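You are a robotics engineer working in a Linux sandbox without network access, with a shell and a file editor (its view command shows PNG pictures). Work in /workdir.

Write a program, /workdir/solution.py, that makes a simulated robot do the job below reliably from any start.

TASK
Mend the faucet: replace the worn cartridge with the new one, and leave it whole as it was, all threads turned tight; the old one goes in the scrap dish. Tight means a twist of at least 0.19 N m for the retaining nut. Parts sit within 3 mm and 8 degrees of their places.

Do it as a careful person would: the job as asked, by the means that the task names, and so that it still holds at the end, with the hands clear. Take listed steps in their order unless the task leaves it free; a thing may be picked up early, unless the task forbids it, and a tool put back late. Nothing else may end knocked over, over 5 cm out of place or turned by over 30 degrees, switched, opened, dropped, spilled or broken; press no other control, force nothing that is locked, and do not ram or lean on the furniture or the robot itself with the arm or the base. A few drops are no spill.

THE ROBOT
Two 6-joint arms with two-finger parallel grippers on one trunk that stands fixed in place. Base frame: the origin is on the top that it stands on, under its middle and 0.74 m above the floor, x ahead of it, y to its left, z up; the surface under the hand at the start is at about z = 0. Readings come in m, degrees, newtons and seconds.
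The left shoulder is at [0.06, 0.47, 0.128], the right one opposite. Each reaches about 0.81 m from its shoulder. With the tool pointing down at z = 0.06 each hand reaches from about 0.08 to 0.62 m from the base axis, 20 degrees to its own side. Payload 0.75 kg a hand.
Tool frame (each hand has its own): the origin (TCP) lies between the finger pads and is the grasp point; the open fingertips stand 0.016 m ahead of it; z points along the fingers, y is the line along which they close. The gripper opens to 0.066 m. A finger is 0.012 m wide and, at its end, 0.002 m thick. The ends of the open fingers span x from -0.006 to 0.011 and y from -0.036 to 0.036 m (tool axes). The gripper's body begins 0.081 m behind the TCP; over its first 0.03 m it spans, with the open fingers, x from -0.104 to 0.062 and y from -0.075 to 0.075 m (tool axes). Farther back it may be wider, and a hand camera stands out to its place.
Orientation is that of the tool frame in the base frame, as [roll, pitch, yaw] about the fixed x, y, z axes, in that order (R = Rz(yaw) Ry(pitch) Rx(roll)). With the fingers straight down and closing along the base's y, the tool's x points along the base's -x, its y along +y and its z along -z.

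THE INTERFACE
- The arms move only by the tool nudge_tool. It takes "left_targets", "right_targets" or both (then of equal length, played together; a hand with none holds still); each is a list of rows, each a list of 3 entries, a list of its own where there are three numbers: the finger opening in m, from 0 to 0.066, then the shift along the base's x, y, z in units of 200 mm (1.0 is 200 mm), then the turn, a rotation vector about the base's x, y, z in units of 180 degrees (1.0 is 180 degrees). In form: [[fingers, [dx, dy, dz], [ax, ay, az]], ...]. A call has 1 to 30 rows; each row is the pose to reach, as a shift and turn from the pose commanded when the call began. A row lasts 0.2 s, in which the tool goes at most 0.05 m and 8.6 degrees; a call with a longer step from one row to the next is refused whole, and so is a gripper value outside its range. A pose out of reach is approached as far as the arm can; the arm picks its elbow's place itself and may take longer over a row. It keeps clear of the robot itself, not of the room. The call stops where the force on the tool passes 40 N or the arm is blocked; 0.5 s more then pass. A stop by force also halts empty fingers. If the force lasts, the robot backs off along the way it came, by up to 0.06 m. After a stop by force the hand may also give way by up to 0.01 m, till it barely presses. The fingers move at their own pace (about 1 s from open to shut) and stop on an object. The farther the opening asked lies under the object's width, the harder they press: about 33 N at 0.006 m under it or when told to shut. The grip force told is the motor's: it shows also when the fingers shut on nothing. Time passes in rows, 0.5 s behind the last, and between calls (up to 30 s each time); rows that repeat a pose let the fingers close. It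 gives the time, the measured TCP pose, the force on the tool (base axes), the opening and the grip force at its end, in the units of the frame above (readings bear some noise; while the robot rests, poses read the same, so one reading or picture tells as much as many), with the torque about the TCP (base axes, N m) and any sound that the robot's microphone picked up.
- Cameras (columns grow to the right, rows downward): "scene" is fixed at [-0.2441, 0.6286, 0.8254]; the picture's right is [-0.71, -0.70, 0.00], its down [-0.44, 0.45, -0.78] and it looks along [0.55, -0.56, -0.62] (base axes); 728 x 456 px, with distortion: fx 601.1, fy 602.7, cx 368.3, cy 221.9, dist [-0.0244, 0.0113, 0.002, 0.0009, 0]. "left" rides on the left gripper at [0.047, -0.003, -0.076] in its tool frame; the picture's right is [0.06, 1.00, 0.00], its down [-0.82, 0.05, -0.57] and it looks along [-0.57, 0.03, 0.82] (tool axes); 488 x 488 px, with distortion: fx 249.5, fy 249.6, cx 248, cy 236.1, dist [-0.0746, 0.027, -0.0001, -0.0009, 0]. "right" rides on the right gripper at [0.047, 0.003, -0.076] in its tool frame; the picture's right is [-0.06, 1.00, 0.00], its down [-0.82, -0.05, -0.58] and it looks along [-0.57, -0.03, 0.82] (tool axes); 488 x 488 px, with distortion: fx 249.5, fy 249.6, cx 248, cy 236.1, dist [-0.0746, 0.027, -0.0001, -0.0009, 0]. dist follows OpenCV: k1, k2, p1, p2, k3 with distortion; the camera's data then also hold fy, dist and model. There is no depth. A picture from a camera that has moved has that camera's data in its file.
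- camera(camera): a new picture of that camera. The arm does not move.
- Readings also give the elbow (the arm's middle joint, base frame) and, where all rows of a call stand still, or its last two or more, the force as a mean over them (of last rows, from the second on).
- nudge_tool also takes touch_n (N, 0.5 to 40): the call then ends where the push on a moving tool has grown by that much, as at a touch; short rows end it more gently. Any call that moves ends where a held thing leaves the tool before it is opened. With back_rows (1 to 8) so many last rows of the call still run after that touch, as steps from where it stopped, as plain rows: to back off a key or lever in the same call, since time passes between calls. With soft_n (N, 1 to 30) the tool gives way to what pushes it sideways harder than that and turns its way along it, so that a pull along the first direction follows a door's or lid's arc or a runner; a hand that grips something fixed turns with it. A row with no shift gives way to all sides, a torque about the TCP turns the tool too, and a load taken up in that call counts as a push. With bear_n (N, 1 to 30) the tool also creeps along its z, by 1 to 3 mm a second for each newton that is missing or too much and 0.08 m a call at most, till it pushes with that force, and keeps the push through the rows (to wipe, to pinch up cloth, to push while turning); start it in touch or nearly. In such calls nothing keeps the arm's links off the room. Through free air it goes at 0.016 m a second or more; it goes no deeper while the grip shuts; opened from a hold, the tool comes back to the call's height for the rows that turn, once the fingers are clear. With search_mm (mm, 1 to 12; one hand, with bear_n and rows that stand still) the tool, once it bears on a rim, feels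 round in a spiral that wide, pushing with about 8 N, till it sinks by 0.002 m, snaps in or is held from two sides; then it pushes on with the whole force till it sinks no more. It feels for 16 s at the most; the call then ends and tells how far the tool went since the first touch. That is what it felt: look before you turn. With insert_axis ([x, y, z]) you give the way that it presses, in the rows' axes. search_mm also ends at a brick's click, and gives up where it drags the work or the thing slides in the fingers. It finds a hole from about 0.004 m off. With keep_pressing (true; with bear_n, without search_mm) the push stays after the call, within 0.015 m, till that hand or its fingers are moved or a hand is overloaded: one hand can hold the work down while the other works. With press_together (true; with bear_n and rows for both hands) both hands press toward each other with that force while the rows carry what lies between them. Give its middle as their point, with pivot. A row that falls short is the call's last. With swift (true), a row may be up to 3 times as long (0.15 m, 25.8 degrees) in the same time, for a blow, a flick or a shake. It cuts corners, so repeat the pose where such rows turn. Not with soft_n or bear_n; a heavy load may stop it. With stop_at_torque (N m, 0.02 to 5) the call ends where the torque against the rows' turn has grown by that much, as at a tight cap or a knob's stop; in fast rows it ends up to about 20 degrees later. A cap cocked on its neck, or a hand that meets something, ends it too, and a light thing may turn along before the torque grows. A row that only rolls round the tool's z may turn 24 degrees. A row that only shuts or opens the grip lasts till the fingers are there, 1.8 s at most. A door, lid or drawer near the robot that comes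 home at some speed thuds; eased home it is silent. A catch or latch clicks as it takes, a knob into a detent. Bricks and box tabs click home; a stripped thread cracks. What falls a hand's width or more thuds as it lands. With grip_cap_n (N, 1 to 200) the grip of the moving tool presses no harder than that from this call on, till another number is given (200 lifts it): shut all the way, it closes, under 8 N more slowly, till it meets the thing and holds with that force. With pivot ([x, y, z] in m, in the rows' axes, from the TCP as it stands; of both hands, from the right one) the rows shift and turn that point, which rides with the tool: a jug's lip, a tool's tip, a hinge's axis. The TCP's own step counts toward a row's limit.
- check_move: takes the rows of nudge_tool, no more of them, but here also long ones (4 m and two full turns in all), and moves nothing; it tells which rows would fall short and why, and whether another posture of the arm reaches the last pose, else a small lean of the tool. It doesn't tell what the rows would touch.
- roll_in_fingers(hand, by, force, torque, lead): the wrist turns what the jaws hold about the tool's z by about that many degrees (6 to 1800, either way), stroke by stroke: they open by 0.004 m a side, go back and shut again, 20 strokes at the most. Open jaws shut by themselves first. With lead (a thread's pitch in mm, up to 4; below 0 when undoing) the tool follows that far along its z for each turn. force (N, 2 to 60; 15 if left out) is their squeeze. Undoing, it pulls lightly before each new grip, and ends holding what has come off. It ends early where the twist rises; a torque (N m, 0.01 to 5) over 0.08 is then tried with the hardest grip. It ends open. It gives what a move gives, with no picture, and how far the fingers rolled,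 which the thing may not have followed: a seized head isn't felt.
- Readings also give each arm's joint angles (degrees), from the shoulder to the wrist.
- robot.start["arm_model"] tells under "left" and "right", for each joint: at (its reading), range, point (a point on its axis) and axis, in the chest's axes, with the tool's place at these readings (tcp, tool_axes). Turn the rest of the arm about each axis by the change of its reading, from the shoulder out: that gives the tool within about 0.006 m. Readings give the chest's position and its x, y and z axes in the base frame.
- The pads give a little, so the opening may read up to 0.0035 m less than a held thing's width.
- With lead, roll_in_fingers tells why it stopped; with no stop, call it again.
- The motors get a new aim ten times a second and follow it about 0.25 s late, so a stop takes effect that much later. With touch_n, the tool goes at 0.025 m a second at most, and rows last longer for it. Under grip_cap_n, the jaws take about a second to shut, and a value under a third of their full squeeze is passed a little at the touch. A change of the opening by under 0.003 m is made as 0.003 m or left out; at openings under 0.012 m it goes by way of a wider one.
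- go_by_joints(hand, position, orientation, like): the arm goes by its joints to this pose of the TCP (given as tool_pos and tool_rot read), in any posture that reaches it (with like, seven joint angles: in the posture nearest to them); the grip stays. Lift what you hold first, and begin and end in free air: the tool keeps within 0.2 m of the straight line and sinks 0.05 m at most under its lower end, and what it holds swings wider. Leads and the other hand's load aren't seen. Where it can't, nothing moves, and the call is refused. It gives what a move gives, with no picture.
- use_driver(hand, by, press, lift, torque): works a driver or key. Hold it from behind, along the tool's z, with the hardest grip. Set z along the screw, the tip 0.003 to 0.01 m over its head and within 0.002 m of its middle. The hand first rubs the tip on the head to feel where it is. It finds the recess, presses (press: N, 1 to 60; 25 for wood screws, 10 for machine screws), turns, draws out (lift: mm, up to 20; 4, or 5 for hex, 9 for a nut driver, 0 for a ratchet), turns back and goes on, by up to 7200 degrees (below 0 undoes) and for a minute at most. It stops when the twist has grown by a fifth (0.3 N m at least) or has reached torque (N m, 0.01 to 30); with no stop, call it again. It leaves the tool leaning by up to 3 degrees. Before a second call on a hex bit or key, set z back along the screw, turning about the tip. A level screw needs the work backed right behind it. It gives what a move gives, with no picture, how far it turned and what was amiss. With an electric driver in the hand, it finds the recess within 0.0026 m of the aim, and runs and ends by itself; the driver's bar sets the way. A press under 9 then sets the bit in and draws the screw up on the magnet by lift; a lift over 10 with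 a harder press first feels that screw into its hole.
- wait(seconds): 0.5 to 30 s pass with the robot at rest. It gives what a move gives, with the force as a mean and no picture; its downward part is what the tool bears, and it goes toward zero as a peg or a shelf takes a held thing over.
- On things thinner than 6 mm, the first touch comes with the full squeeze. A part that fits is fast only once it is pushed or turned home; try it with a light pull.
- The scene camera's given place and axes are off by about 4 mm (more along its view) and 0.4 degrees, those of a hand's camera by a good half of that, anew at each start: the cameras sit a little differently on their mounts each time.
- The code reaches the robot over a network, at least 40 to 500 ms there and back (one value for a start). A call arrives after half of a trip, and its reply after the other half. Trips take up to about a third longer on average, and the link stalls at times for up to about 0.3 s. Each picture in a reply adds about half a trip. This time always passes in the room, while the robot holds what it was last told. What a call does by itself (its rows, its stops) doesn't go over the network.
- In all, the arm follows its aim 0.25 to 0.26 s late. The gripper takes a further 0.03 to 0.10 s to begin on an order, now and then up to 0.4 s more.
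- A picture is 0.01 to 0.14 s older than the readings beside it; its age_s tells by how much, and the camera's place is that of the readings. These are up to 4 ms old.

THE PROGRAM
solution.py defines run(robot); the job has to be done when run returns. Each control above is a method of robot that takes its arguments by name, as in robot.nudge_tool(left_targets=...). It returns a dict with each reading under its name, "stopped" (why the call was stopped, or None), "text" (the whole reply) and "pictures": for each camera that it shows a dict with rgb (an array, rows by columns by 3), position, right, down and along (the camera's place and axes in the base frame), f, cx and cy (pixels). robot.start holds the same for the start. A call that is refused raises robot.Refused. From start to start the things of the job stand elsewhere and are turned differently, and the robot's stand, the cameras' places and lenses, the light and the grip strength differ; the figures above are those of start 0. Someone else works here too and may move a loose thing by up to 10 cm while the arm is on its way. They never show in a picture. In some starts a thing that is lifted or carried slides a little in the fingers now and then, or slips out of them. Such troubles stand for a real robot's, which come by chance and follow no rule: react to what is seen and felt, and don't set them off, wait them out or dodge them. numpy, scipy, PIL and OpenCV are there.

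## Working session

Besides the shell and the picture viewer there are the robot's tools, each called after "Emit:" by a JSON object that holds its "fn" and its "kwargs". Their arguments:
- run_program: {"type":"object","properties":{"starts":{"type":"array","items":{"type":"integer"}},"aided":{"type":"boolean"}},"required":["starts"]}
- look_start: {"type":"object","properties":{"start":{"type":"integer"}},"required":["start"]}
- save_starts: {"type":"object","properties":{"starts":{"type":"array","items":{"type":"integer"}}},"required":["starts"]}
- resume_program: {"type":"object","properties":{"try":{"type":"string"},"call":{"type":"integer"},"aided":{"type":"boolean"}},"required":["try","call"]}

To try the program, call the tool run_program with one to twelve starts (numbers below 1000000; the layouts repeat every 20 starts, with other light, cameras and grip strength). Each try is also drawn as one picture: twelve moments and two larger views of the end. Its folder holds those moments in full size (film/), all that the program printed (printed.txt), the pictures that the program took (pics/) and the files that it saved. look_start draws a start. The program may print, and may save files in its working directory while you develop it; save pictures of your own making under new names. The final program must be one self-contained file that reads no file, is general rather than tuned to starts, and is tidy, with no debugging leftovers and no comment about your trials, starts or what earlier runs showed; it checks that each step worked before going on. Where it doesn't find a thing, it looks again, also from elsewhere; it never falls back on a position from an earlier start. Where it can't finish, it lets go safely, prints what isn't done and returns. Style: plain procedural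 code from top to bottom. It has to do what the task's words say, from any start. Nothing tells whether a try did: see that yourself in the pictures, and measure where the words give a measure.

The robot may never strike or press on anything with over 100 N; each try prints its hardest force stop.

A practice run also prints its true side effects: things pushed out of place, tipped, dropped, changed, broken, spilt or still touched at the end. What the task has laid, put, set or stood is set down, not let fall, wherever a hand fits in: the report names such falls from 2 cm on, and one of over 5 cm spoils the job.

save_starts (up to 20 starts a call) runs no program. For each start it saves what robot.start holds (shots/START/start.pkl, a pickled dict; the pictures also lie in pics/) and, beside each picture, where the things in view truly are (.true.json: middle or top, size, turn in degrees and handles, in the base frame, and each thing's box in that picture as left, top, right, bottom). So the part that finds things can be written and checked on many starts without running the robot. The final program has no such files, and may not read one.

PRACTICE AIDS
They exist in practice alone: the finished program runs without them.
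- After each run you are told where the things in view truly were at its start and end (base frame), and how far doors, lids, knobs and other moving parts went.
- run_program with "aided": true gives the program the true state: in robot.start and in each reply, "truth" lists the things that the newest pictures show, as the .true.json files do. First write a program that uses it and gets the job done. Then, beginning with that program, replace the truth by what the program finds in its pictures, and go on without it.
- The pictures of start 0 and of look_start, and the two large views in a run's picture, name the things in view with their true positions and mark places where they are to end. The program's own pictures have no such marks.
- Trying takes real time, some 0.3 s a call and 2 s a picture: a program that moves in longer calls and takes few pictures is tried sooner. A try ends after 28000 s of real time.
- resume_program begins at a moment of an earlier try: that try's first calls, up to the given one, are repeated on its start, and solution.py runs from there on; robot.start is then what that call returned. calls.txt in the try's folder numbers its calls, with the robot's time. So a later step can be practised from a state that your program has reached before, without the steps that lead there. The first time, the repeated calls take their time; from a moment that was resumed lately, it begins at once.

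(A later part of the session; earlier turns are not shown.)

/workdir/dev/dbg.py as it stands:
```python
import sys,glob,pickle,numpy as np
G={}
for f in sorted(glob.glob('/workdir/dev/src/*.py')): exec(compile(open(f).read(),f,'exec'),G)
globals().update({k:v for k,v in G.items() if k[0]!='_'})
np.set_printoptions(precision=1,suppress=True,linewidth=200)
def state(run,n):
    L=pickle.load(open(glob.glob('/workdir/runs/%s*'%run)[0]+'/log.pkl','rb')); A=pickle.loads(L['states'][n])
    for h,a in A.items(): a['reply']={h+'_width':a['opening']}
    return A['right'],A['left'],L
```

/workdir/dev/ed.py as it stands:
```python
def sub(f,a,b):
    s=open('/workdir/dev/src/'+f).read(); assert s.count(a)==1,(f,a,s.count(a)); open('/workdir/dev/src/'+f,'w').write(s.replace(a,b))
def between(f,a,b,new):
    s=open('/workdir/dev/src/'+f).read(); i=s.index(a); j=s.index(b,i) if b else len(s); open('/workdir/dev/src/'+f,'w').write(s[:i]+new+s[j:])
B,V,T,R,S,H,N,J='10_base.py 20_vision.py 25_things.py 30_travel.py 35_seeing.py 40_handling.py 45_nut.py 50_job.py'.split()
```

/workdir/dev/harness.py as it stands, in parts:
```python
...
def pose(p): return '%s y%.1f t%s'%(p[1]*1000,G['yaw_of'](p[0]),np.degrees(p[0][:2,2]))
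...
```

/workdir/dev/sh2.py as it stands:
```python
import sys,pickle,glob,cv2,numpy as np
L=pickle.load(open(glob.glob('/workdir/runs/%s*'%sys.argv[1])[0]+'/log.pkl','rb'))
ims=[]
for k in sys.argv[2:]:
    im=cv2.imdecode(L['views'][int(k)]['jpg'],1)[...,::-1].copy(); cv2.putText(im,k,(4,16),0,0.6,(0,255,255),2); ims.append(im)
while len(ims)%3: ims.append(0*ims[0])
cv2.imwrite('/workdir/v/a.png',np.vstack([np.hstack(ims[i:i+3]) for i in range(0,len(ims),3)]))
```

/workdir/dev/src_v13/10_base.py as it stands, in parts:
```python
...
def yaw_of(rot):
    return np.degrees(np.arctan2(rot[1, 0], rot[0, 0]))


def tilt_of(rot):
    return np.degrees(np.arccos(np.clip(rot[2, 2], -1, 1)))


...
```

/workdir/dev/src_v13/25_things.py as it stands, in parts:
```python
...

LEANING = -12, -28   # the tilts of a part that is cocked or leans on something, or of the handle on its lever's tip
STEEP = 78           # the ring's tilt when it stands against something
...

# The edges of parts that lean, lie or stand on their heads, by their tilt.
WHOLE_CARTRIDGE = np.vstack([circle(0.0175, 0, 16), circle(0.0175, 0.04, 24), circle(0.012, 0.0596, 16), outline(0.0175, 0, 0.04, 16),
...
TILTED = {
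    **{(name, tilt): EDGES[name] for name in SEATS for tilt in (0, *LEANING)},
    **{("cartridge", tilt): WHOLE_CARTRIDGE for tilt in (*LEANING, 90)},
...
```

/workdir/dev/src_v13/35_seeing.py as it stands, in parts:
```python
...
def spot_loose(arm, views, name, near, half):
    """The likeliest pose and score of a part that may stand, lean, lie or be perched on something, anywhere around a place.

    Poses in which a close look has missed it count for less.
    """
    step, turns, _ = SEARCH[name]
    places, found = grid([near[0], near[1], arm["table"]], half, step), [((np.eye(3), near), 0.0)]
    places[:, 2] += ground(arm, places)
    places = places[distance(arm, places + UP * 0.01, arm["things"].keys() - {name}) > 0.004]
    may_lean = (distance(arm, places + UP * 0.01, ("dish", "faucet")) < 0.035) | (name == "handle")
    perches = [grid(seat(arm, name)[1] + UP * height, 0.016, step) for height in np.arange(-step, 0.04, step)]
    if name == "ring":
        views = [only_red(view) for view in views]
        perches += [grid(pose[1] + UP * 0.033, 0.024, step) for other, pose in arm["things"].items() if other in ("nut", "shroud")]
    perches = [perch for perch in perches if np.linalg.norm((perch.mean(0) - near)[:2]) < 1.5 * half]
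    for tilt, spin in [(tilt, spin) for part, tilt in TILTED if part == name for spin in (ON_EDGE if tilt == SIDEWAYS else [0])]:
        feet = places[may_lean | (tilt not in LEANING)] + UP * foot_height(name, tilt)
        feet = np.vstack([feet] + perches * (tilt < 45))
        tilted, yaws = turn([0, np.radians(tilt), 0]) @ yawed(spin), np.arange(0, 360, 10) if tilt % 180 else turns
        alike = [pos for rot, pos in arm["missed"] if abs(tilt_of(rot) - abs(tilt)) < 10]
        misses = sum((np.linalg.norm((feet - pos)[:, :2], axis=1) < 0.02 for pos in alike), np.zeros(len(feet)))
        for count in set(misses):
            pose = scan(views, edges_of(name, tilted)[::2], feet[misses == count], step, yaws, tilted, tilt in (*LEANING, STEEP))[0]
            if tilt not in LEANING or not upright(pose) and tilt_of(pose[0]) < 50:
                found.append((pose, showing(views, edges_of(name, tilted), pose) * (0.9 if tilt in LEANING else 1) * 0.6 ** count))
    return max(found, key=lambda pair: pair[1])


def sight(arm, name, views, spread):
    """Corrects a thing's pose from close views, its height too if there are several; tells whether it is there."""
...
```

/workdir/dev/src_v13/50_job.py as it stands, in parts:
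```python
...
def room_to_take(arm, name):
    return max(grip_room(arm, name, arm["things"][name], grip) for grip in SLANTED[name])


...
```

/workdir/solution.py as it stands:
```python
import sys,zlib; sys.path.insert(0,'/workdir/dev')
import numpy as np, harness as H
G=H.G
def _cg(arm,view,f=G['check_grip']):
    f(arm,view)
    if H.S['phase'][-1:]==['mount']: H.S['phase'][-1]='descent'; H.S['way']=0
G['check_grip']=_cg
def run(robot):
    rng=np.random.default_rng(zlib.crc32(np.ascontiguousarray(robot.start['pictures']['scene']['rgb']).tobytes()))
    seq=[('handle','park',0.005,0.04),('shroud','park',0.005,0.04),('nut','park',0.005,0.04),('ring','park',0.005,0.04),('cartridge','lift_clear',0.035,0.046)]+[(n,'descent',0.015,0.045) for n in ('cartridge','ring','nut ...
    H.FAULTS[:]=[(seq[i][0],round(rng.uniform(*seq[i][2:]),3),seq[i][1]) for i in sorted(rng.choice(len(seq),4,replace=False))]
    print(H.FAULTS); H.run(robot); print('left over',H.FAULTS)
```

```bash
cd /workdir; grep "SHORT" runs/082_start208/log.txt | head -3; grep -v "fit#\|scan#" runs/082_start208/log.txt | sed -n '/^ 384/,/^ 40[0-5]/p' | cut -c1-200 | head -20; grep "T new cartridge" runs/082_start209/log.txt; grep "^ 299 \|^ 697 .*0\.[6-9]" runs/082_start209/log.txt | cut -c1-150; cd dev; python - <<'E'
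from dbg import *
for n in (381,383,384,385):
    a,_,L=state('082_start208',n); print(np.degrees(a['q']),np.degrees(a['aim']),np.degrees(a['offset']))
E
python sh2.py 082_start209 $(grep "^ 299 .*scan" ../runs/082_start209/log.txt | head -1 | sed 's/.*v\[\([0-9, ]*\)\].*/\1/; s/,//g') $(grep "^ 70[14] .*fit" ../runs/082_start209/log.txt | tail -1 | sed 's/.*v\[\([0-9, ]*\)\].*/\1/; s/,//g')
```

```text
 383        SHORT out of reach, approached as far as the arm can: row 4 (row 4: the arm can't take that pose from this posture; short by 0.007 m and 2.0 degrees) right joints allow a turn about the tool's z of: [270.0,
 384       SHORT out of reach, approached as far as the arm can: row 1 (row 1: the arm can't take that pose from this posture; short by 0.006 m and 0.0 degrees) right joints allow a turn about the tool's z of: [250.0,
 384       SHORT out of reach, approached as far as the arm can: row 1 (row 1: the arm can't take that pose from this posture; short by 0.006 m and 0.0 degrees) right joints allow a turn about the too
 384  !! Mishap: the right arm was stopped (it falls short).
 384  free_hand() right
 385   lift_clear() ->  [177.6 -65.8 234.3] y-108.2 t[11.8 46.1] F[-0.8  1.9 -4.5] Mz -0.04 w 37.6
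 385   park() right
 386    set_down([ 420.  -340.     0.1] y138.8 t[0. 0.]) right
 387         H pressure ring below TCP 11.7 tilt 5 z 0.221 w 37.6 
 387         MISS 11.2
 388     travel([ 422.2 -340.4   44.4] y-40.0 t[-24.8  21.2]) ->  [ 424.4 -336.6   50.6] y-38.7 t[-24.8  22. ] F[0.  0.4 2.9] Mz -0.05 w 37.6
 392     lower([ 422.2 -340.4   14.4] y-40.0 t[-24.8  21.2], 0.003) -> 0.004469 [ 422.8 -337.4   18.9] y-39.4 t[-24.7  22. ] F[-7.1 -2.9 11.5] Mz 0.07 w 37.6
 393         T pressure ring [0.418, -0.336, 0.008] -48.0 4 [0.002, 0.014]
 394         T pressure ring [0.418, -0.336, 0.004] -49.0 0 [0.0, 0.008]
 394     fingers(0.06) -> 0.0597 [ 422.3 -335.6   20.1] y-39.2 t[-24.8  22.5] F[-2.3 -0.6 -1.6] Mz -0.05 w 59.7
 395     lift_clear(ring) ->  [ 423.  -332.6   51.7] y-38.3 t[-24.8  23. ] F[ 0.8 -0.4 -6.5] Mz 0.01 w 59.7
 395  put_on(ring) right
 395   pick(ring) right
 399    travel([ 420.6 -336.8   47.9] y138.8 t[0. 0.]) ->  [ 419.9 -335.9   50.4] y139.1 t[ 0.3 -0.3] F[0.  1.7 3.3] Mz -0.02 w 59.7
 400      SIGHT ring  1 True 1.25
 718        T new cartridge [0.265, -0.193, 0.042] 81.0 0 [0.0, 0.084]
 299     scan#128 v[69, 70, 71] 40 0.64 [ 162.8 -113.3    0.6] y-108.6 t[0. 0.] 0.5s
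 299     scan#129 v[69, 70, 71] 64 0.26 [ 201.4 -169.3   31.1] y55.0 t[0. 0.] 1.4s
 299     scan#130 v[69, 70, 71] 60 0.41 [ 168.9 -109.5  101. ] y8.9 t[-14.9   2.6] 7.7s
 299     scan#131 v[69, 70, 71] 60 0.53 [ 169.9 -110.8  109.5] y74.1 t[ -8.8 -25.3] 7.8s
 299     scan#132 v[69, 70, 71] 51 0.44 [314.5  84.7  18.1] y79.0 t[11.  56.2] 10.3s
 299   search(cartridge) right
 697     scan#805 v[220, 221, 222, 223, 224, 225, 226, 227, 228] 40 0.36 [ 161.9 -113.7    0.6] y-108.5 t[0. 0.] 1.1s
 697     scan#806 v[228, 220, 226] 64 0.08 [ -10.  -583.9    0.6] y49.2 t[0. 0.] 0.2s
 697     scan#807 v[228, 220, 226] 51 0.17 [-100.5 -552.2   18.1] y-131.0 t[-37.6 -43.2] 0.8s
 697     scan#808 v[228, 226, 227] 64 0.12 [  56.6 -275.8    0.6] y-21.4 t[0. 0.] 0.3s
 697     scan#810 v[228, 226, 227] 64 0.13 [  30.8 -186.2    0.6] y-58.7 t[0. 0.] 0.4s
 697     scan#814 v[225, 228, 226] 64 0.21 [  42.3 -109.5    0.6] y36.3 t[0. 0.] 0.3s
 697     scan#816 v[225, 228, 226] 60 0.27 [  60.  -103.     6.2] y-158.2 t[19.6  0.9] 0.4s
 697     scan#818 v[225, 226, 224] 64 0.17 [-15.8  63.5   0.6] y48.4 t[0. 0.] 0.4s
 697     scan#820 v[220, 228, 227] 64 0.08 [ 192.2 -444.3    0.6] y16.3 t[0. 0.] 0.2s
 697     scan#821 v[220, 228, 227] 60 0.23 [ 182.9 -437.2    3.9] y-172.4 t[14.5  0.6] 0.5s
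 697     scan#822 v[220, 228, 227] 60 0.18 [ 182.4 -434.     2.9] y107.0 t[ 10.6 -18.3] 0.5s
 697     scan#823 v[220, 228, 227] 51 0.25 [ 183.6 -427.7   18.1] y-93.1 t[ -3.1 -57.2] 0.7s
 697     scan#828 v[226, 227, 228] 64 0.27 [ 137.7 -241.7    0.6] y-58.0 t[0. 0.] 0.5s
 697     scan#829 v[226, 227, 228] 60 0.34 [ 107.  -200.6    6.6] y155.7 t[13.2 -4.3] 3.4s
 697     scan#831 v[226, 227, 228] 51 0.29 [  90.9 -127.6   48.6] y149.6 t[-49.4  29. ] 1.6s
 697     scan#836 v[225, 224, 226] 64 0.15 [ 89.8 124.2   0.6] y85.9 t[0. 0.] 0.3s
 697     scan#837 v[225, 224, 226] 60 0.30 [220.   83.6   2.5] y-73.0 t[-6.4  9.1] 0.6s
 697     scan#838 v[225, 224, 226] 60 0.29 [220.1  79.    8.9] y68.5 t[ -9.9 -25. ] 0.6s
 697     scan#840 v[220, 221, 222] 64 0.12 [ 331.6 -488.9    0.6] y17.9 t[0. 0.] 0.3s
 697     scan#842 v[220, 221, 222] 60 0.26 [ 235.9 -435.5    6.9] y85.0 t[ -0.6 -20.3] 0.4s
 697     scan#844 v[220, 221, 227] 64 0.20 [ 250.4 -370.7    4.6] y-17.1 t[0. 0.] 0.2s
 697     scan#848 v[221, 227, 222] 64 0.15 [ 219.6 -253.6    0.6] y-36.4 t[0. 0.] 0.3s
 697     scan#849 v[221, 227, 222] 60 0.32 [ 244.8 -107.4    9.4] y-153.5 t[17.1  3.3] 0.8s
 697     scan#850 v[221, 227, 222] 60 0.36 [ 253.5 -103.2    7.6] y-125.8 t[13.4 16.8] 0.8s
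 697     scan#855 v[226, 224, 225] 51 0.40 [295.6   8.9  18.1] y-117.9 t[-26.8 -50.6] 1.2s
 697     scan#856 v[225, 224, 226] 64 0.13 [365.2 211.3   0.6] y50.4 t[0. 0.] 0.3s
 697     scan#860 v[220, 221, 222] 64 0.16 [ 477.5 -550.6    0.6] y30.6 t[0. 0.] 0.3s
 697     scan#862 v[221, 220, 222] 64 0.17 [ 525.8 -334.1    0.6] y-34.0 t[0. 0.] 0.2s
 697     scan#864 v[222, 221, 227] 64 0.14 [ 472.6 -252.6    0.6] y82.1 t[0. 0.] 0.1s
 697     scan#866 v[223, 225, 224] 64 0.09 [431.1 202.3   0.6] y49.8 t[0. 0.] 0.1s
[  72.5  -11.7  135.5  156.3    6.  -152.5] [  73.3  -13.1  135.3  162.7    6.4 -158. ] [ 0.   0.1 -0.1  1.3 -0.6 -4. ]
[ 72.7 -13.6 133.6  97.2   3.3 -94.2] [ 73.4 -15.  133.4  98.4   3.9 -95.3] [ 0.   0.1 -0.1  1.3 -0.6 -4. ]
[ 72.7 -14.  133.2  81.1   3.3 -77.6] [ 73.4 -15.3 133.   82.2   3.9 -78.8] [ 0.   0.1 -0.1  1.3 -0.6 -4. ]
[ 72.6 -17.3 124.1   6.9  18.1  -3.5] [ 73.5 -18.8 124.1   8.6  17.6  -4.8] [ 0.   0.1 -0.1  1.3 -0.6 -4. ]
```

View /workdir/v/a.png

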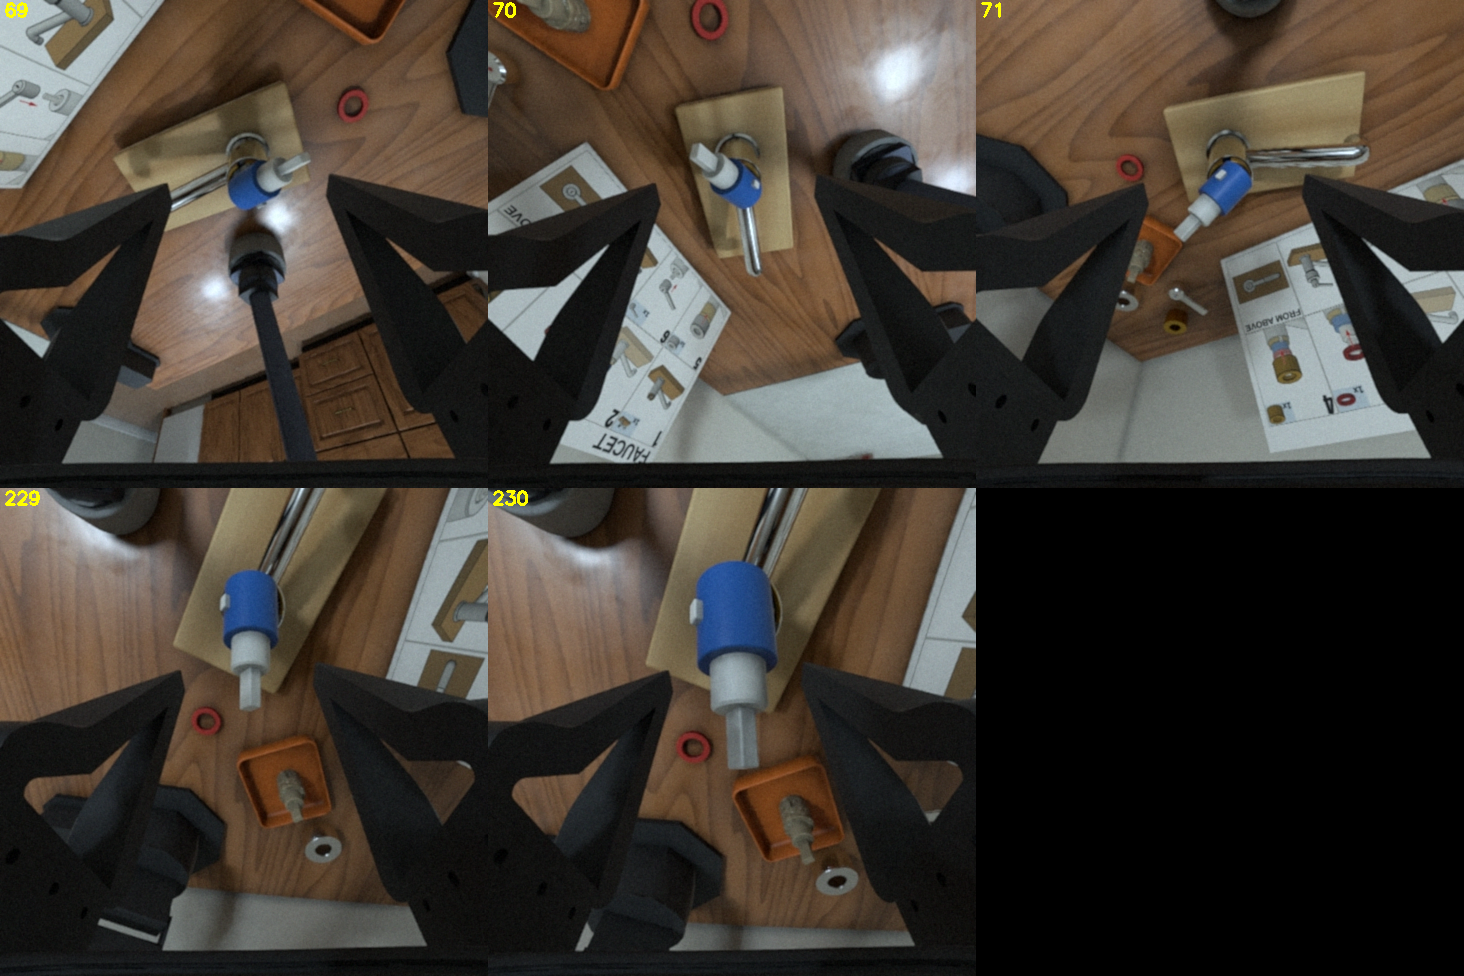

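```bash
cd /workdir/dev; cat > e80.py <<'E'
from ed import *
between(T,'LEANING = ','# The edges of parts that lean','''LEANING = -12, -28, -44   # the tilts of a part that is cocked or leans on something, or of the handle on its lever's tip
STEEP = 78                # the ring's tilt when it stands against something
SIDEWAYS = 84             # the handle's tilt when its lever lies on edge
ON_EDGE = [98, -98]       # how it is then turned round its own axis

''')
sub(T,'for tilt in (0, *LEANING)},','for tilt in (0, *LEANING[:2])},')
sub(S,'tilt_of(pose[0]) < 50:','tilt_of(pose[0]) < 22 - tilt:')
E
PYTHONPATH=. python e80.py; cat > t43.py <<'E'
from dbg import *
import cv2
a,Lf,L=state('082_start209',299)
def V(k):
    v=dict(L['views'][k],edges={},mask=1); v['rgb']=cv2.imdecode(v['jpg'],1); return v
a['missed']=[]
p,s=spot_loose(a,[V(k) for k in (69,70,71)],'cartridge',np.array([0.16,-0.11,0]),0.1); print(p[1]*1000,tilt_of(p[0]),yaw_of(p[0]),s)
a['things']['cartridge']=p; print(room_to_take(a,'cartridge'), sight(a,'cartridge',[V(229)],0.004))
E
python t43.py; grep -v "fit#\|scan#\|travel" ../runs/082_start212/log.txt | sed -n '/injected slip of the handle/,$p' | cut -c1-190 | head -40;  grep -v "fit#\|scan#\|travel" ../runs/082_start207/log.txt | grep -B8 -A22 "doesn't go onto" | cut -c1-190
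```

```text
[ 160.  -101.8  129.8] 57.16245008242424 64.22897615631445 0.5957677561791211
0.12547953033585596 True
 523        STOP injected slip of the handle
 523  !! Mishap: the right arm was stopped (injected slip of the handle).
 523  free_hand() right
 524       H faucet handle below TCP 9.4 tilt 8 z 0.176 w 29.3 SLID
 524       MISS 16.2
 524   lift_clear() ->  [305.2 -91.6 211.4] y-44.8 t[-0.9 -1.5] F[ -6.4 -10.4  -6.9] Mz -0.09 w 29.3
 524   park() right
 525    set_down([ 180.  -160.    -1.8] y7.6 t[0. 0.]) right
 526         MISS 10.2
 527         MISS 10.4
 528         MISS 9.5
 531     lower([ 184.5 -159.1   27. ] y8.8 t[-0.3 -0.3], 0.003) -> -0.0003173 [ 184.8 -151.9   26.7] y8.7 t[0.7 0.5] F[0.7 3.6 9.4] Mz -0.04 w 29.3
 532         T faucet handle [0.148, -0.153, 0.017] 6.0 9 [-0.009, 0.043]
 533         T faucet handle [0.141, -0.153, 0.01] 7.0 30 [-0.029, 0.049]
 533     fingers(0.055) -> 0.0555 [ 185.6 -148.8   26.7] y8.3 t[1.3 0.5] F[ 0.7 -0.8  0.5] Mz -0.05 w 55.5
 534     lift_clear(handle) ->  [ 186.4 -144.8   72.6] y8.3 t[1.9 0.3] F[ 0.4 -0.2 -5.3] Mz 0.06 w 55.5
 534  put_on(handle) right
 534   pick(handle) right
 536      SIGHT handle  1 False 0.44
 536    search(handle) right
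 548      SIGHT handle  1 True 0.95
 551      SIGHT handle  2 True 0.97
 555    settle([ 174.2 -150.1   23.3] y7.0 t[28.2  2.9]) ->  [ 174.3 -150.1   23.9] y6.3 t[28.   2.8] F[-0.6  0.4 -0.9] Mz -0.04 w 55.5
 556    fingers(0) -> 0.0277 [ 173.8 -150.5   23.8] y6.5 t[27.9  2.7] F[-1.3 -4.   0.8] Mz 0.03 w 27.7
 558    lift_clear() ->  [ 173.4 -150.5   52.4] y6.3 t[27.8  2.7] F[-0.3 -0.3 -7.1] Mz 0.03 w 27.7
 558   mount() right
 560        H faucet handle below TCP -0.6 tilt 3 z 0.213 w 27.7 
 561      SIGHT faucet ['shroud'] 1 True 1.12
 568    settle([306.5 -91.9 210.8] y-46.0 t[-0.1  0.3], 0.0005) ->  [306.3 -92.7 211.8] y-46.1 t[-0.   0.4] F[-2.  -5.9 -3.3] Mz 0.06 w 27.7
 569      ENTRY handle v114 true off [1.  1.4] est [0.5 0.7] inhand [-0.3  0.2 19.8] dyaw 0.0 tilt 2 z 193.0 est 195.0
 571    lower([306.5 -91.9 185.8] y-46.0 t[-0.1  0.3], 0.005) -> 0.01925 [306.2 -91.2 205.1] y-45.8 t[0.2 0.7] F[4.2 8.7 8.2] Mz -0.12 w 27.7
 571  !! Mishap: the handle doesn't go onto its seat.
 571  free_hand() right
 572   lift_clear() ->  [305.6 -91.9 234.8] y-45.8 t[-0.   0.4] F[ -6.5 -10.2  -7.1] Mz -0.03 w 27.7
 572   park() right
 573    set_down([ 180.  -160.    -1.8] y8.3 t[0. 0.]) right
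 579     lower([ 179.8 -159.6   18.3] y8.8 t[-0.3  0.1], 0.003) -> 0.0003953 [ 180.4 -156.1   18.7] y8.5 t[-0.2  0.6] F[-1.5 -0.4 14.7] Mz -0.06 w 27.7
 580         T faucet handle [0.144, -0.158, 0.02] 8.0 1 [0.0, 0.039]
 581     fingers(0.055) -> 0.0547 [ 180.8 -153.6   19.2] y8.1 t[-0.2  1. ] F[ 0.5 -1.3 -0.2] Mz 0.04 w 54.7
 582     lift_clear(handle) ->  [ 181.1 -151.7   74.8] y8.1 t[-0.1  1.4] F[-1.2 -1.  -5.4] Mz 0.10 w 54.7
 438    fingers(0) -> 0.0072 [352.1 -86.2  77.9] y-5.9 t[-0.1  0. ] F[-4.6 -6.2  0.1] Mz 0.04 w 7.2
 440        H new cartridge below TCP 35.8 tilt 0 z 0.025 w 7.2 
 440    lift_clear() ->  [351.5 -86.3 102.8] y-5.9 t[-0.3 -0.2] F[-1.5 -0.5 -5.9] Mz -0.03 w 7.2
 440   mount() right
 443      SIGHT faucet [] 1 True 1.19
 450    settle([217.2 -17.2 212.4] y-71.1 t[-0.   0.1], 0.0005) ->  [218.1 -16.7 213.1] y-71.2 t[0.1 0.3] F[ 0.4  0.6 -1.6] Mz -0.04 w 7.2
 451      ENTRY cartridge v110 true off [-1.  -1.1] est [-0.4 -1.3] inhand [ 0.5  0.2 80.8] dyaw 0.0 tilt 1 z 135.0 est 133.7
 453    lower([217.2 -17.2 184.4] y-71.1 t[-0.   0.1], 0.005) -> 0.02005 [217.6 -16.4 204.4] y-71.0 t[0.1 0.6] F[ 4.  12.8  7.8] Mz -0.13 w 7.2
 453  !! Mishap: the cartridge doesn't go onto its seat.
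 453  free_hand() right
 454   lift_clear() ->  [218.  -16.6 236.9] y-71.0 t[0.2 0.8] F[ -5.8 -14.4  -8.5] Mz -0.06 w 7.2
 454   park() right
 455    set_down([ 400.  -300.    -1.3] y-93.4 t[0. 0.]) right
 461     lower([ 399.9 -300.    78.3] y-93.4 t[0.  0.1], 0.003) -> -0.0005939 [ 402.  -299.5   77.7] y-93.5 t[0.4 0.1] F[0.6 0.8 7.6] Mz -0.04 w 7.2
 463     fingers(0.04) -> 0.04 [ 401.6 -300.2   78. ] y-93.4 t[ 0.2 -0.2] F[-4.8 -2.9 -1.9] Mz 0.06 w 40.0
 464     lift_clear(cartridge) ->  [ 401.6 -300.1  120.6] y-93.4 t[ 0.3 -0.2] F[-0.3 -1.6 -5.1] Mz 0.04 w 40.0
 464  put_on(cartridge) right
 464   pick(cartridge) right
 466      SIGHT cartridge  1 True 1.02
 469      SIGHT cartridge  2 True 0.95
 471    settle([ 401.6 -300.    78.6] y-94.1 t[0. 0.]) ->  [ 401.6 -300.    77.2] y-94.1 t[-0.1 -0.3] F[-1.7 -1.5 -2.6] Mz 0.00 w 40.0
 472    fingers(0) -> 0.0072 [ 401.9 -300.9   77.2] y-94.0 t[ 0.  -0.5] F[-4.6 -2.3  0.7] Mz 0.07 w 7.2
 474        H new cartridge below TCP 35.8 tilt 0 z 0.027 w 7.2 
 474    lift_clear() ->  [ 403.4 -300.   104.8] y-94.0 t[ 0.  -0.5] F[ 0.3 -0.9 -6.4] Mz 0.08 w 7.2
 474   mount() right
 477      SIGHT faucet [] 1 True 1.21
 482    settle([217.6 -18.6 212.2] y-71.4 t[ 0.2 -0.4], 0.0005) ->  [217.3 -18.3 212. ] y-71.4 t[ 0.1 -0.1] F[-2.1 -4.  -3.7] Mz -0.02 w 7.2
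 483      ENTRY cartridge v116 true off [-0.7  1.1] est [-0.9  0.1] inhand [-1.8  0.2 80.6] dyaw 0.0 tilt 0 z 135.0 est 132.8
 488    lower([217.6 -18.6 184.2] y-71.4 t[ 0.2 -0.4], 0.005) -> -0.001824 [217.9 -18.8 182.4] y-71.4 t[ 0.4 -0.1] F[ 4.8 13.1  5.4] Mz -0.01 w 7.2
 490   fingers(0.04) -> 0.04 [217.9 -19.2 182.6] y-71.4 t[ 0.3 -0.1] F[ 0.4  2.3 -0.8] Mz -0.07 w 40.0
 491   lift_clear() ->  [217.  -21.2 227.8] y-71.4 t[0.4 0.3] F[ -4.5 -14.   -5.7] Mz 0.02 w 40.0
```

```bash
cd /workdir; cat dev/src/*.py > solution.py; python -c "import solution"; awk 'length>140' solution.py | wc -l; wc -l solution.py; ls dev dev/src; diff -r dev/src dev/src_v13
```

```text
0
1412 solution.py
dev:
__pycache__
arms_300.pkl
arms_311.pkl
cands.pkl
cases.txt
core.py
crop.py
dbg.py
e1.py
e2.py
e3.py
e4.py
e5.py
e6.py
e7.py
e70.py
e71.py
e72.py
e73.py
e74.py
e75.py
e76.py
e77.py
e78.py
e79.py
e80.py
ed.py
entry.py
exp.py
f0.txt
f1.txt
fitarm.py
geo.py
hand.pkl
harness.py
hist.py
l0.pkl
lab.py
lay.py
lg.sh
load.py
mont.py
moved.py
o0.txt
o1.txt
ortho.py
plansim.py
prof.pkl
prof.py
prof2.py
prof3.py
rebuild.py
s0.pkl
s1.pkl
sfm.py
sh2.py
sheet.py
show.py
sights.pkl
solution_052.py
spy.py
src
src_v1
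src_v10
src_v10a
src_v10b
src_v11
src_v12
src_v13
src_v2
src_v3
src_v4
src_v5
src_v6
src_v7
src_v8
src_v9
stub.py
stub_faults.py
stub_perch.py
stub_resume.py
t1.py
t10.py
t11.py
t12.py
t13.py
t14.py
t15.py
t16.py
t17.py
t18.py
t19.py
t2.py
t20.py
t21.py
t22.py
t23.py
t24.py
t25.py
t26.py
t3.py
t30.py
t31.py
t32.py
t33.py
t34.py
t35.py
t36.py
t37.py
t38.py
t39.py
t4.py
t40.py
t41.py
t42.py
t43.py
t5.py
t6.py
t7.py
t8.py
t9.py
tcal.py
tmp.pkl
track.py
track2.py
track3.py
track4.py
vis.py
walls.py

dev/src:
10_base.py
20_vision.py
25_things.py
30_travel.py
35_seeing.py
40_handling.py
45_nut.py
50_job.py
diff -r dev/src/25_things.py dev/src_v13/25_things.py
26,29c26,29
< LEANING = -12, -28, -44   # the tilts of a part that is cocked or leans on something, or of the handle on its lever's tip
< STEEP = 78                # the ring's tilt when it stands against something
< SIDEWAYS = 84             # the handle's tilt when its lever lies on edge
< ON_EDGE = [98, -98]       # how it is then turned round its own axis
---
> LEANING = -12, -28   # the tilts of a part that is cocked or leans on something, or of the handle on its lever's tip
> STEEP = 78           # the ring's tilt when it stands against something
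> SIDEWAYS = 84        # the handle's tilt when its lever lies on edge
> ON_EDGE = [98, -98]  # how it is then turned round its own axis
35c35
<     **{(name, tilt): EDGES[name] for name in SEATS for tilt in (0, *LEANING[:2])},
---
>     **{(name, tilt): EDGES[name] for name in SEATS for tilt in (0, *LEANING)},
diff -r dev/src/35_seeing.py dev/src_v13/35_seeing.py
74c74
<             if tilt not in LEANING or not upright(pose) and tilt_of(pose[0]) < 22 - tilt:
---
>             if tilt not in LEANING or not upright(pose) and tilt_of(pose[0]) < 50:
```

Emit:
{"fn": "run_program", "kwargs": {"starts": [312,313,314,315,316,317]}}

```text
start 312: the program ran to its end; ended at 732 s after 430 calls; force stops 0; side effects: none; picture: runs/083_start312/film.png
truly, at the start (base frame, m): faucet body middle [0.264, -0.057, 0.065], turned -47.0 degrees; new cartridge middle [0.382, 0.235, 0.042], turned -98.0 degrees; chrome shroud middle [0.298, -0.093, 0.143], turned -47.0 degrees; faucet handle middle [0.278, -0.072, 0.189], turned -47.0 degrees; worn cartridge middle [0.298, -0.093, 0.147], turned -47.0 degrees; scrap dish top [0.365, -0.339, 0.004], turned -61.0 degrees; scrap dish middle [0.365, -0.339, 0.014], turned -61.0 degrees
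truly, at the end (base frame, m): faucet body middle [0.264, -0.057, 0.065], turned -47.0 degrees; new cartridge middle [0.298, -0.094, 0.147], turned -46.0 degrees; chrome shroud middle [0.297, -0.093, 0.143], turned -42.0 degrees; faucet handle middle [0.278, -0.073, 0.189], turned -46.0 degrees; worn cartridge middle [0.366, -0.34, 0.046], turned -158.0 degrees; scrap dish top [0.366, -0.339, 0.004], turned -61.0 degrees; scrap dish middle [0.366, -0.339, 0.014], turned -61.0 degrees
The faucet is mended.

start 313: the program ran to its end; ended at 714 s after 430 calls; force stops 0; side effects: none; picture: runs/083_start313/film.png
truly, at the start (base frame, m): faucet body middle [0.173, 0.032, 0.065], turned -71.0 degrees; new cartridge middle [0.265, 0.231, 0.042], turned -61.0 degrees; chrome shroud middle [0.189, -0.016, 0.143], turned -71.0 degrees; faucet handle middle [0.18, 0.012, 0.189], turned -71.0 degrees; worn cartridge middle [0.189, -0.016, 0.147], turned -71.0 degrees; scrap dish top [0.266, -0.305, 0.004], turned -109.0 degrees; faucet leaflet middle [0.496, -0.04, 0.133], turned -93.0 degrees; scrap dish middle [0.266, -0.305, 0.014], turned -109.0 degrees
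truly, at the end (base frame, m): faucet body middle [0.173, 0.032, 0.065], turned -71.0 degrees; new cartridge middle [0.189, -0.016, 0.147], turned -72.0 degrees; chrome shroud middle [0.19, -0.015, 0.143], turned -70.0 degrees; faucet handle middle [0.18, 0.011, 0.189], turned -70.0 degrees; worn cartridge middle [0.267, -0.306, 0.046], turned -143.0 degrees; scrap dish top [0.266, -0.305, 0.004], turned -109.0 degrees; scrap dish middle [0.266, -0.305, 0.014], turned -109.0 degrees
The faucet is mended.

start 314: the program ran to its end; ended at 820 s after 413 calls; force stops 0; side effects: none; picture: runs/083_start314/film.png
truly, at the start (base frame, m): faucet body middle [0.232, -0.071, 0.065], turned -74.0 degrees; new cartridge middle [0.355, 0.231, 0.042], turned -110.0 degrees; chrome shroud middle [0.246, -0.119, 0.143], turned -74.0 degrees; faucet handle middle [0.238, -0.091, 0.189], turned -74.0 degrees; worn cartridge middle [0.246, -0.119, 0.147], turned -74.0 degrees; scrap dish top [0.4, -0.312, 0.004], turned -73.0 degrees; scrap dish middle [0.4, -0.312, 0.014], turned -73.0 degrees
truly, at the end (base frame, m): faucet body middle [0.232, -0.071, 0.065], turned -74.0 degrees; new cartridge middle [0.246, -0.119, 0.147], turned -74.0 degrees; chrome shroud middle [0.246, -0.118, 0.143], turned -74.0 degrees; faucet handle middle [0.238, -0.091, 0.189], turned -74.0 degrees; worn cartridge middle [0.403, -0.311, 0.046], turned -155.0 degrees; scrap dish top [0.4, -0.312, 0.004], turned -73.0 degrees; scrap dish middle [0.4, -0.312, 0.014], turned -73.0 degrees
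The faucet is mended.

start 315: the program ran to its end; ended at 825 s after 444 calls; force stops 0; side effects: none; picture: runs/083_start315/film.png
truly, at the start (base frame, m): faucet body middle [0.145, -0.081, 0.065], turned -96.0 degrees; new cartridge middle [0.172, 0.2, 0.042], turned -95.0 degrees; chrome shroud middle [0.14, -0.131, 0.143], turned -96.0 degrees; faucet handle middle [0.143, -0.102, 0.189], turned -96.0 degrees; worn cartridge middle [0.14, -0.131, 0.147], turned -96.0 degrees; scrap dish top [0.199, -0.302, 0.004], turned -109.0 degrees; scrap dish middle [0.199, -0.302, 0.014], turned -109.0 degrees
truly, at the end (base frame, m): faucet body middle [0.145, -0.081, 0.065], turned -96.0 degrees; new cartridge middle [0.14, -0.131, 0.147], turned -96.0 degrees; chrome shroud middle [0.14, -0.131, 0.143], turned -95.0 degrees; faucet handle middle [0.143, -0.102, 0.189], turned -96.0 degrees; worn cartridge middle [0.206, -0.288, 0.046], turned -130.0 degrees; scrap dish top [0.199, -0.302, 0.004], turned -109.0 degrees; scrap dish middle [0.199, -0.302, 0.014], turned -109.0 degrees; faucet leaflet middle [0.396, -0.037, 0.133], turned -87.0 degrees
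The faucet is mended.

start 316: the program ran to its end; ended at 829 s after 516 calls; force stops 0; side effects: none; picture: runs/083_start316/film.png
truly, at the start (base frame, m): faucet body middle [0.225, -0.054, 0.065], turned -138.0 degrees; new cartridge middle [0.273, 0.232, 0.042], turned -84.0 degrees; chrome shroud middle [0.187, -0.088, 0.143], turned -138.0 degrees; faucet handle middle [0.209, -0.069, 0.189], turned -138.0 degrees; worn cartridge middle [0.187, -0.088, 0.147], turned -138.0 degrees; scrap dish top [0.298, -0.336, 0.004], turned -80.0 degrees; scrap dish middle [0.298, -0.336, 0.014], turned -80.0 degrees
truly, at the end (base frame, m): faucet body middle [0.225, -0.054, 0.065], turned -138.0 degrees; new cartridge middle [0.187, -0.087, 0.147], turned -139.0 degrees; pressure ring middle [0.187, -0.088, 0.149], turned -124.0 degrees; chrome shroud middle [0.187, -0.086, 0.143], turned -130.0 degrees; faucet handle middle [0.209, -0.069, 0.189], turned -139.0 degrees; worn cartridge middle [0.3, -0.336, 0.046], turned -151.0 degrees; scrap dish top [0.298, -0.336, 0.004], turned -80.0 degrees; scrap dish middle [0.298, -0.336, 0.014], turned -80.0 degrees
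Mishap: the cartridge doesn't go onto its seat.
Mishap: the fingers don't shut on the nut.
The faucet is mended.

start 317: the program ran to its end; ended at 836 s after 528 calls; force stops 0; side effects: none; picture: runs/083_start317/film.png
truly, at the start (base frame, m): faucet body middle [0.21, 0.063, 0.065], turned -83.0 degrees; new cartridge middle [0.236, 0.241, 0.042], turned -111.0 degrees; chrome shroud middle [0.216, 0.014, 0.143], turned -83.0 degrees; faucet handle middle [0.212, 0.042, 0.189], turned -83.0 degrees; worn cartridge middle [0.216, 0.014, 0.147], turned -83.0 degrees; scrap dish top [0.27, -0.34, 0.004], turned -71.0 degrees; scrap dish middle [0.27, -0.34, 0.014], turned -71.0 degrees; faucet leaflet middle [0.487, -0.018, 0.133], turned -88.0 degrees
truly, at the end (base frame, m): faucet body middle [0.21, 0.063, 0.065], turned -83.0 degrees; new cartridge middle [0.216, 0.013, 0.147], turned -84.0 degrees; chrome shroud middle [0.216, 0.014, 0.143], turned -83.0 degrees; retaining nut middle [0.216, 0.013, 0.14], turned -25.0 degrees; faucet handle middle [0.213, 0.042, 0.189], turned -84.0 degrees; worn cartridge middle [0.272, -0.341, 0.046], turned -148.0 degrees; scrap dish top [0.27, -0.34, 0.004], turned -71.0 degrees; scrap dish middle [0.27, -0.34, 0.014], turned -71.0 degrees
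Mishap: the cartridge doesn't go onto its seat.
Mishap: the cartridge doesn't go onto its seat.
Mishap: the cartridge doesn't go onto its seat.
The faucet is mended.
```

View /workdir/runs/083_start316/film.png

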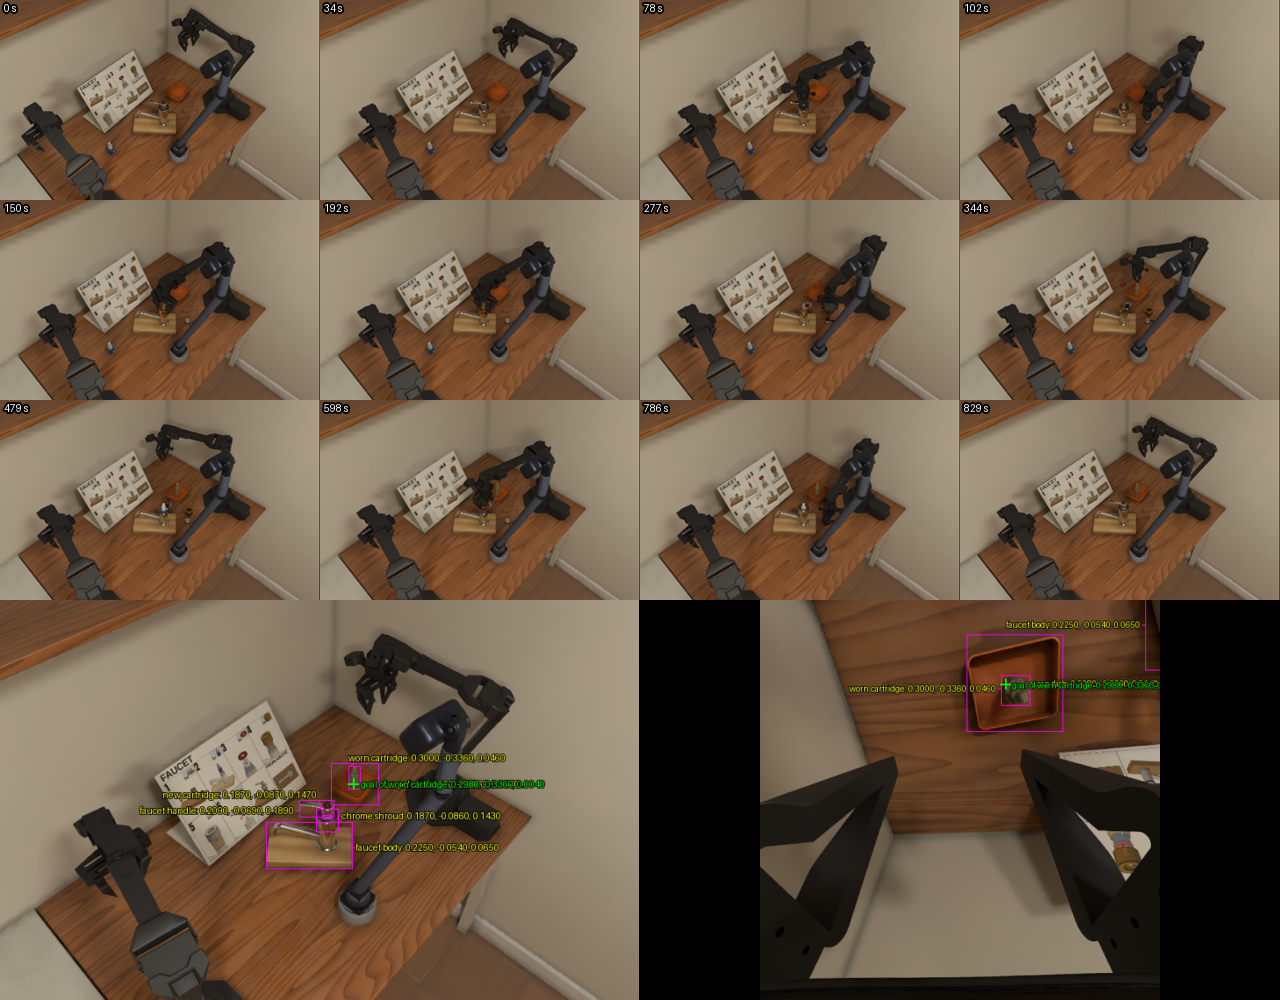

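```bash
cd /workdir; cp solution.py dev/solution_083.py; cp -r dev/src dev/src_v14; ls runs/083_start316 | head; cat dev/src/45_nut.py; grep -n "roll_in\|torque" runs/083_start316/calls.txt | cut -c1-220 | tail -30
```

```text
calls.txt
film
film.png
pics
printed.txt
solution.py


# ---------------------------------------------------------------- the nut and the handle

PITCH = 0.0015
STROKE = np.radians([-35, 155])    # the wrist's roll at the ends of a stroke; growing, it tightens


def roll(arm, angle, **options):
    """Rolls the wrist alone to an angle."""
    start = joints(arm)
    count = int(abs(angle - start[5]) / np.radians(7.3)) + 1
    return play(arm, np.linspace(start, np.r_[start[:5], angle], count + 1)[1:], free=False, **options)


def stroke_nut(arm, angle, **options):
    """Turns the gripped nut and notes its new height; the circle that the TCP runs shows where its axis truly is."""
    (rot0, pos0), start, faucet = tool(arm), joints(arm)[5], arm["things"]["faucet"]
    whole = roll(arm, angle, **options)
    (rot1, pos1), turned = tool(arm), joints(arm)[5] - start
    arm["stack"]["nut"] = np.clip(arm["stack"]["nut"] - PITCH * turned / (2 * np.pi), SEATS["nut"], SEATS["nut"] + THREAD)
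    if abs(reading(arm, "width") - arm["width"]) > 0.002:
        raise RuntimeError("the fingers slide on the nut")
    if abs(turned) > 2:
        off = np.linalg.solve((rot0 - rot1)[:2, :2], (pos1 - pos0)[:2])
        arm["things"]["faucet"] = faucet[0], np.r_[pos1[:2] + rot1[:2, :2] @ off, faucet[1][2]]
    return whole


def regrip_nut(arm, angle):
    """Rolls the open fingers to an angle and shuts them on the nut."""
    let_go(arm, OPEN)
    rolled = np.r_[joints(arm)[:5], angle]
    goal = down(yaw_of(forward(arm, rolled)[0]) + 180), seat(arm, "nut")[1] + UP * arm["grip"]["pose"][1][2]
    play(arm, sweep(arm, joints(arm), inverse(arm, goal, rolled)))
    settle(arm, goal)
    shut_on(arm, "nut")


def unscrew(arm):
    """Turns the nut back, stroke by stroke, till it is off its thread and follows a light pull."""
    blocked = False
    for _ in range(12):
        if blocked or arm["stack"]["nut"] > SEATS["nut"] + THREAD - 0.0002:
            shut_on(arm, "nut")
            start = tool(arm)
            move(arm, raised(start, 0.011), step=0.003, free=False)
            rise = tool(arm)[1][2] - start[1][2]
            if rise > 0.005:
                arm["stack"]["nut"] += rise
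                return
            move(arm, start, step=0.003, free=False)
        regrip_nut(arm, STROKE[1])
        blocked = not stroke_nut(arm, STROKE[0], **dict(stop_at_torque=0.3) if arm["stack"]["nut"] > SEATS["nut"] else {})
    raise RuntimeError("the nut doesn't come off")


def wring(arm, idle):
    """Turns the nut on in small steps till it resists hard or the pads slide; tells the twist that it has taken."""
    start, twist = tool(arm)[1], 0.0
    for _ in range(8):
        stroke_nut(arm, joints(arm)[5] + np.radians(4), push=5, hold=1)
        twist = max(twist, reading(arm, "moment")[2] - idle)
        if twist > 0.4 or np.linalg.norm((tool(arm)[1] - start)[:2]) > 0.0025:
            break
    return twist


def tighten(arm):
    """Screws the nut down from the start of its thread till the twist is well over the one asked for."""
    idle = [0.15]    # the wrist's own friction, which is read while the nut runs freely
    for _ in range(12):
        regrip_nut(arm, STROKE[0])
        if stroke_nut(arm, STROKE[1], push=5, stop_at_torque=0.2):
            idle.append(reading(arm, "moment")[2])
        elif joints(arm)[5] < STROKE[1] - 0.4 and wring(arm, np.median(idle)) > 0.25:
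            if arm["stack"]["nut"] > SEATS["nut"] + PITCH:
                raise RuntimeError("the nut jams before it is down")
            arm["stack"]["nut"] = SEATS["nut"]
            return
    raise RuntimeError("the nut doesn't get tight")


def snap_on(arm):
    """Pushes the held handle down, harder and harder, till it is heard to snap onto the stem."""
    q = joints(arm)
    for force in range(10, 27, 4):
        play(arm, [q] * 3, free=False, push=force, hold=2)
        if "snap" in str(arm["reply"].get("heard")):
            return
    raise RuntimeError("the handle doesn't snap on")
```

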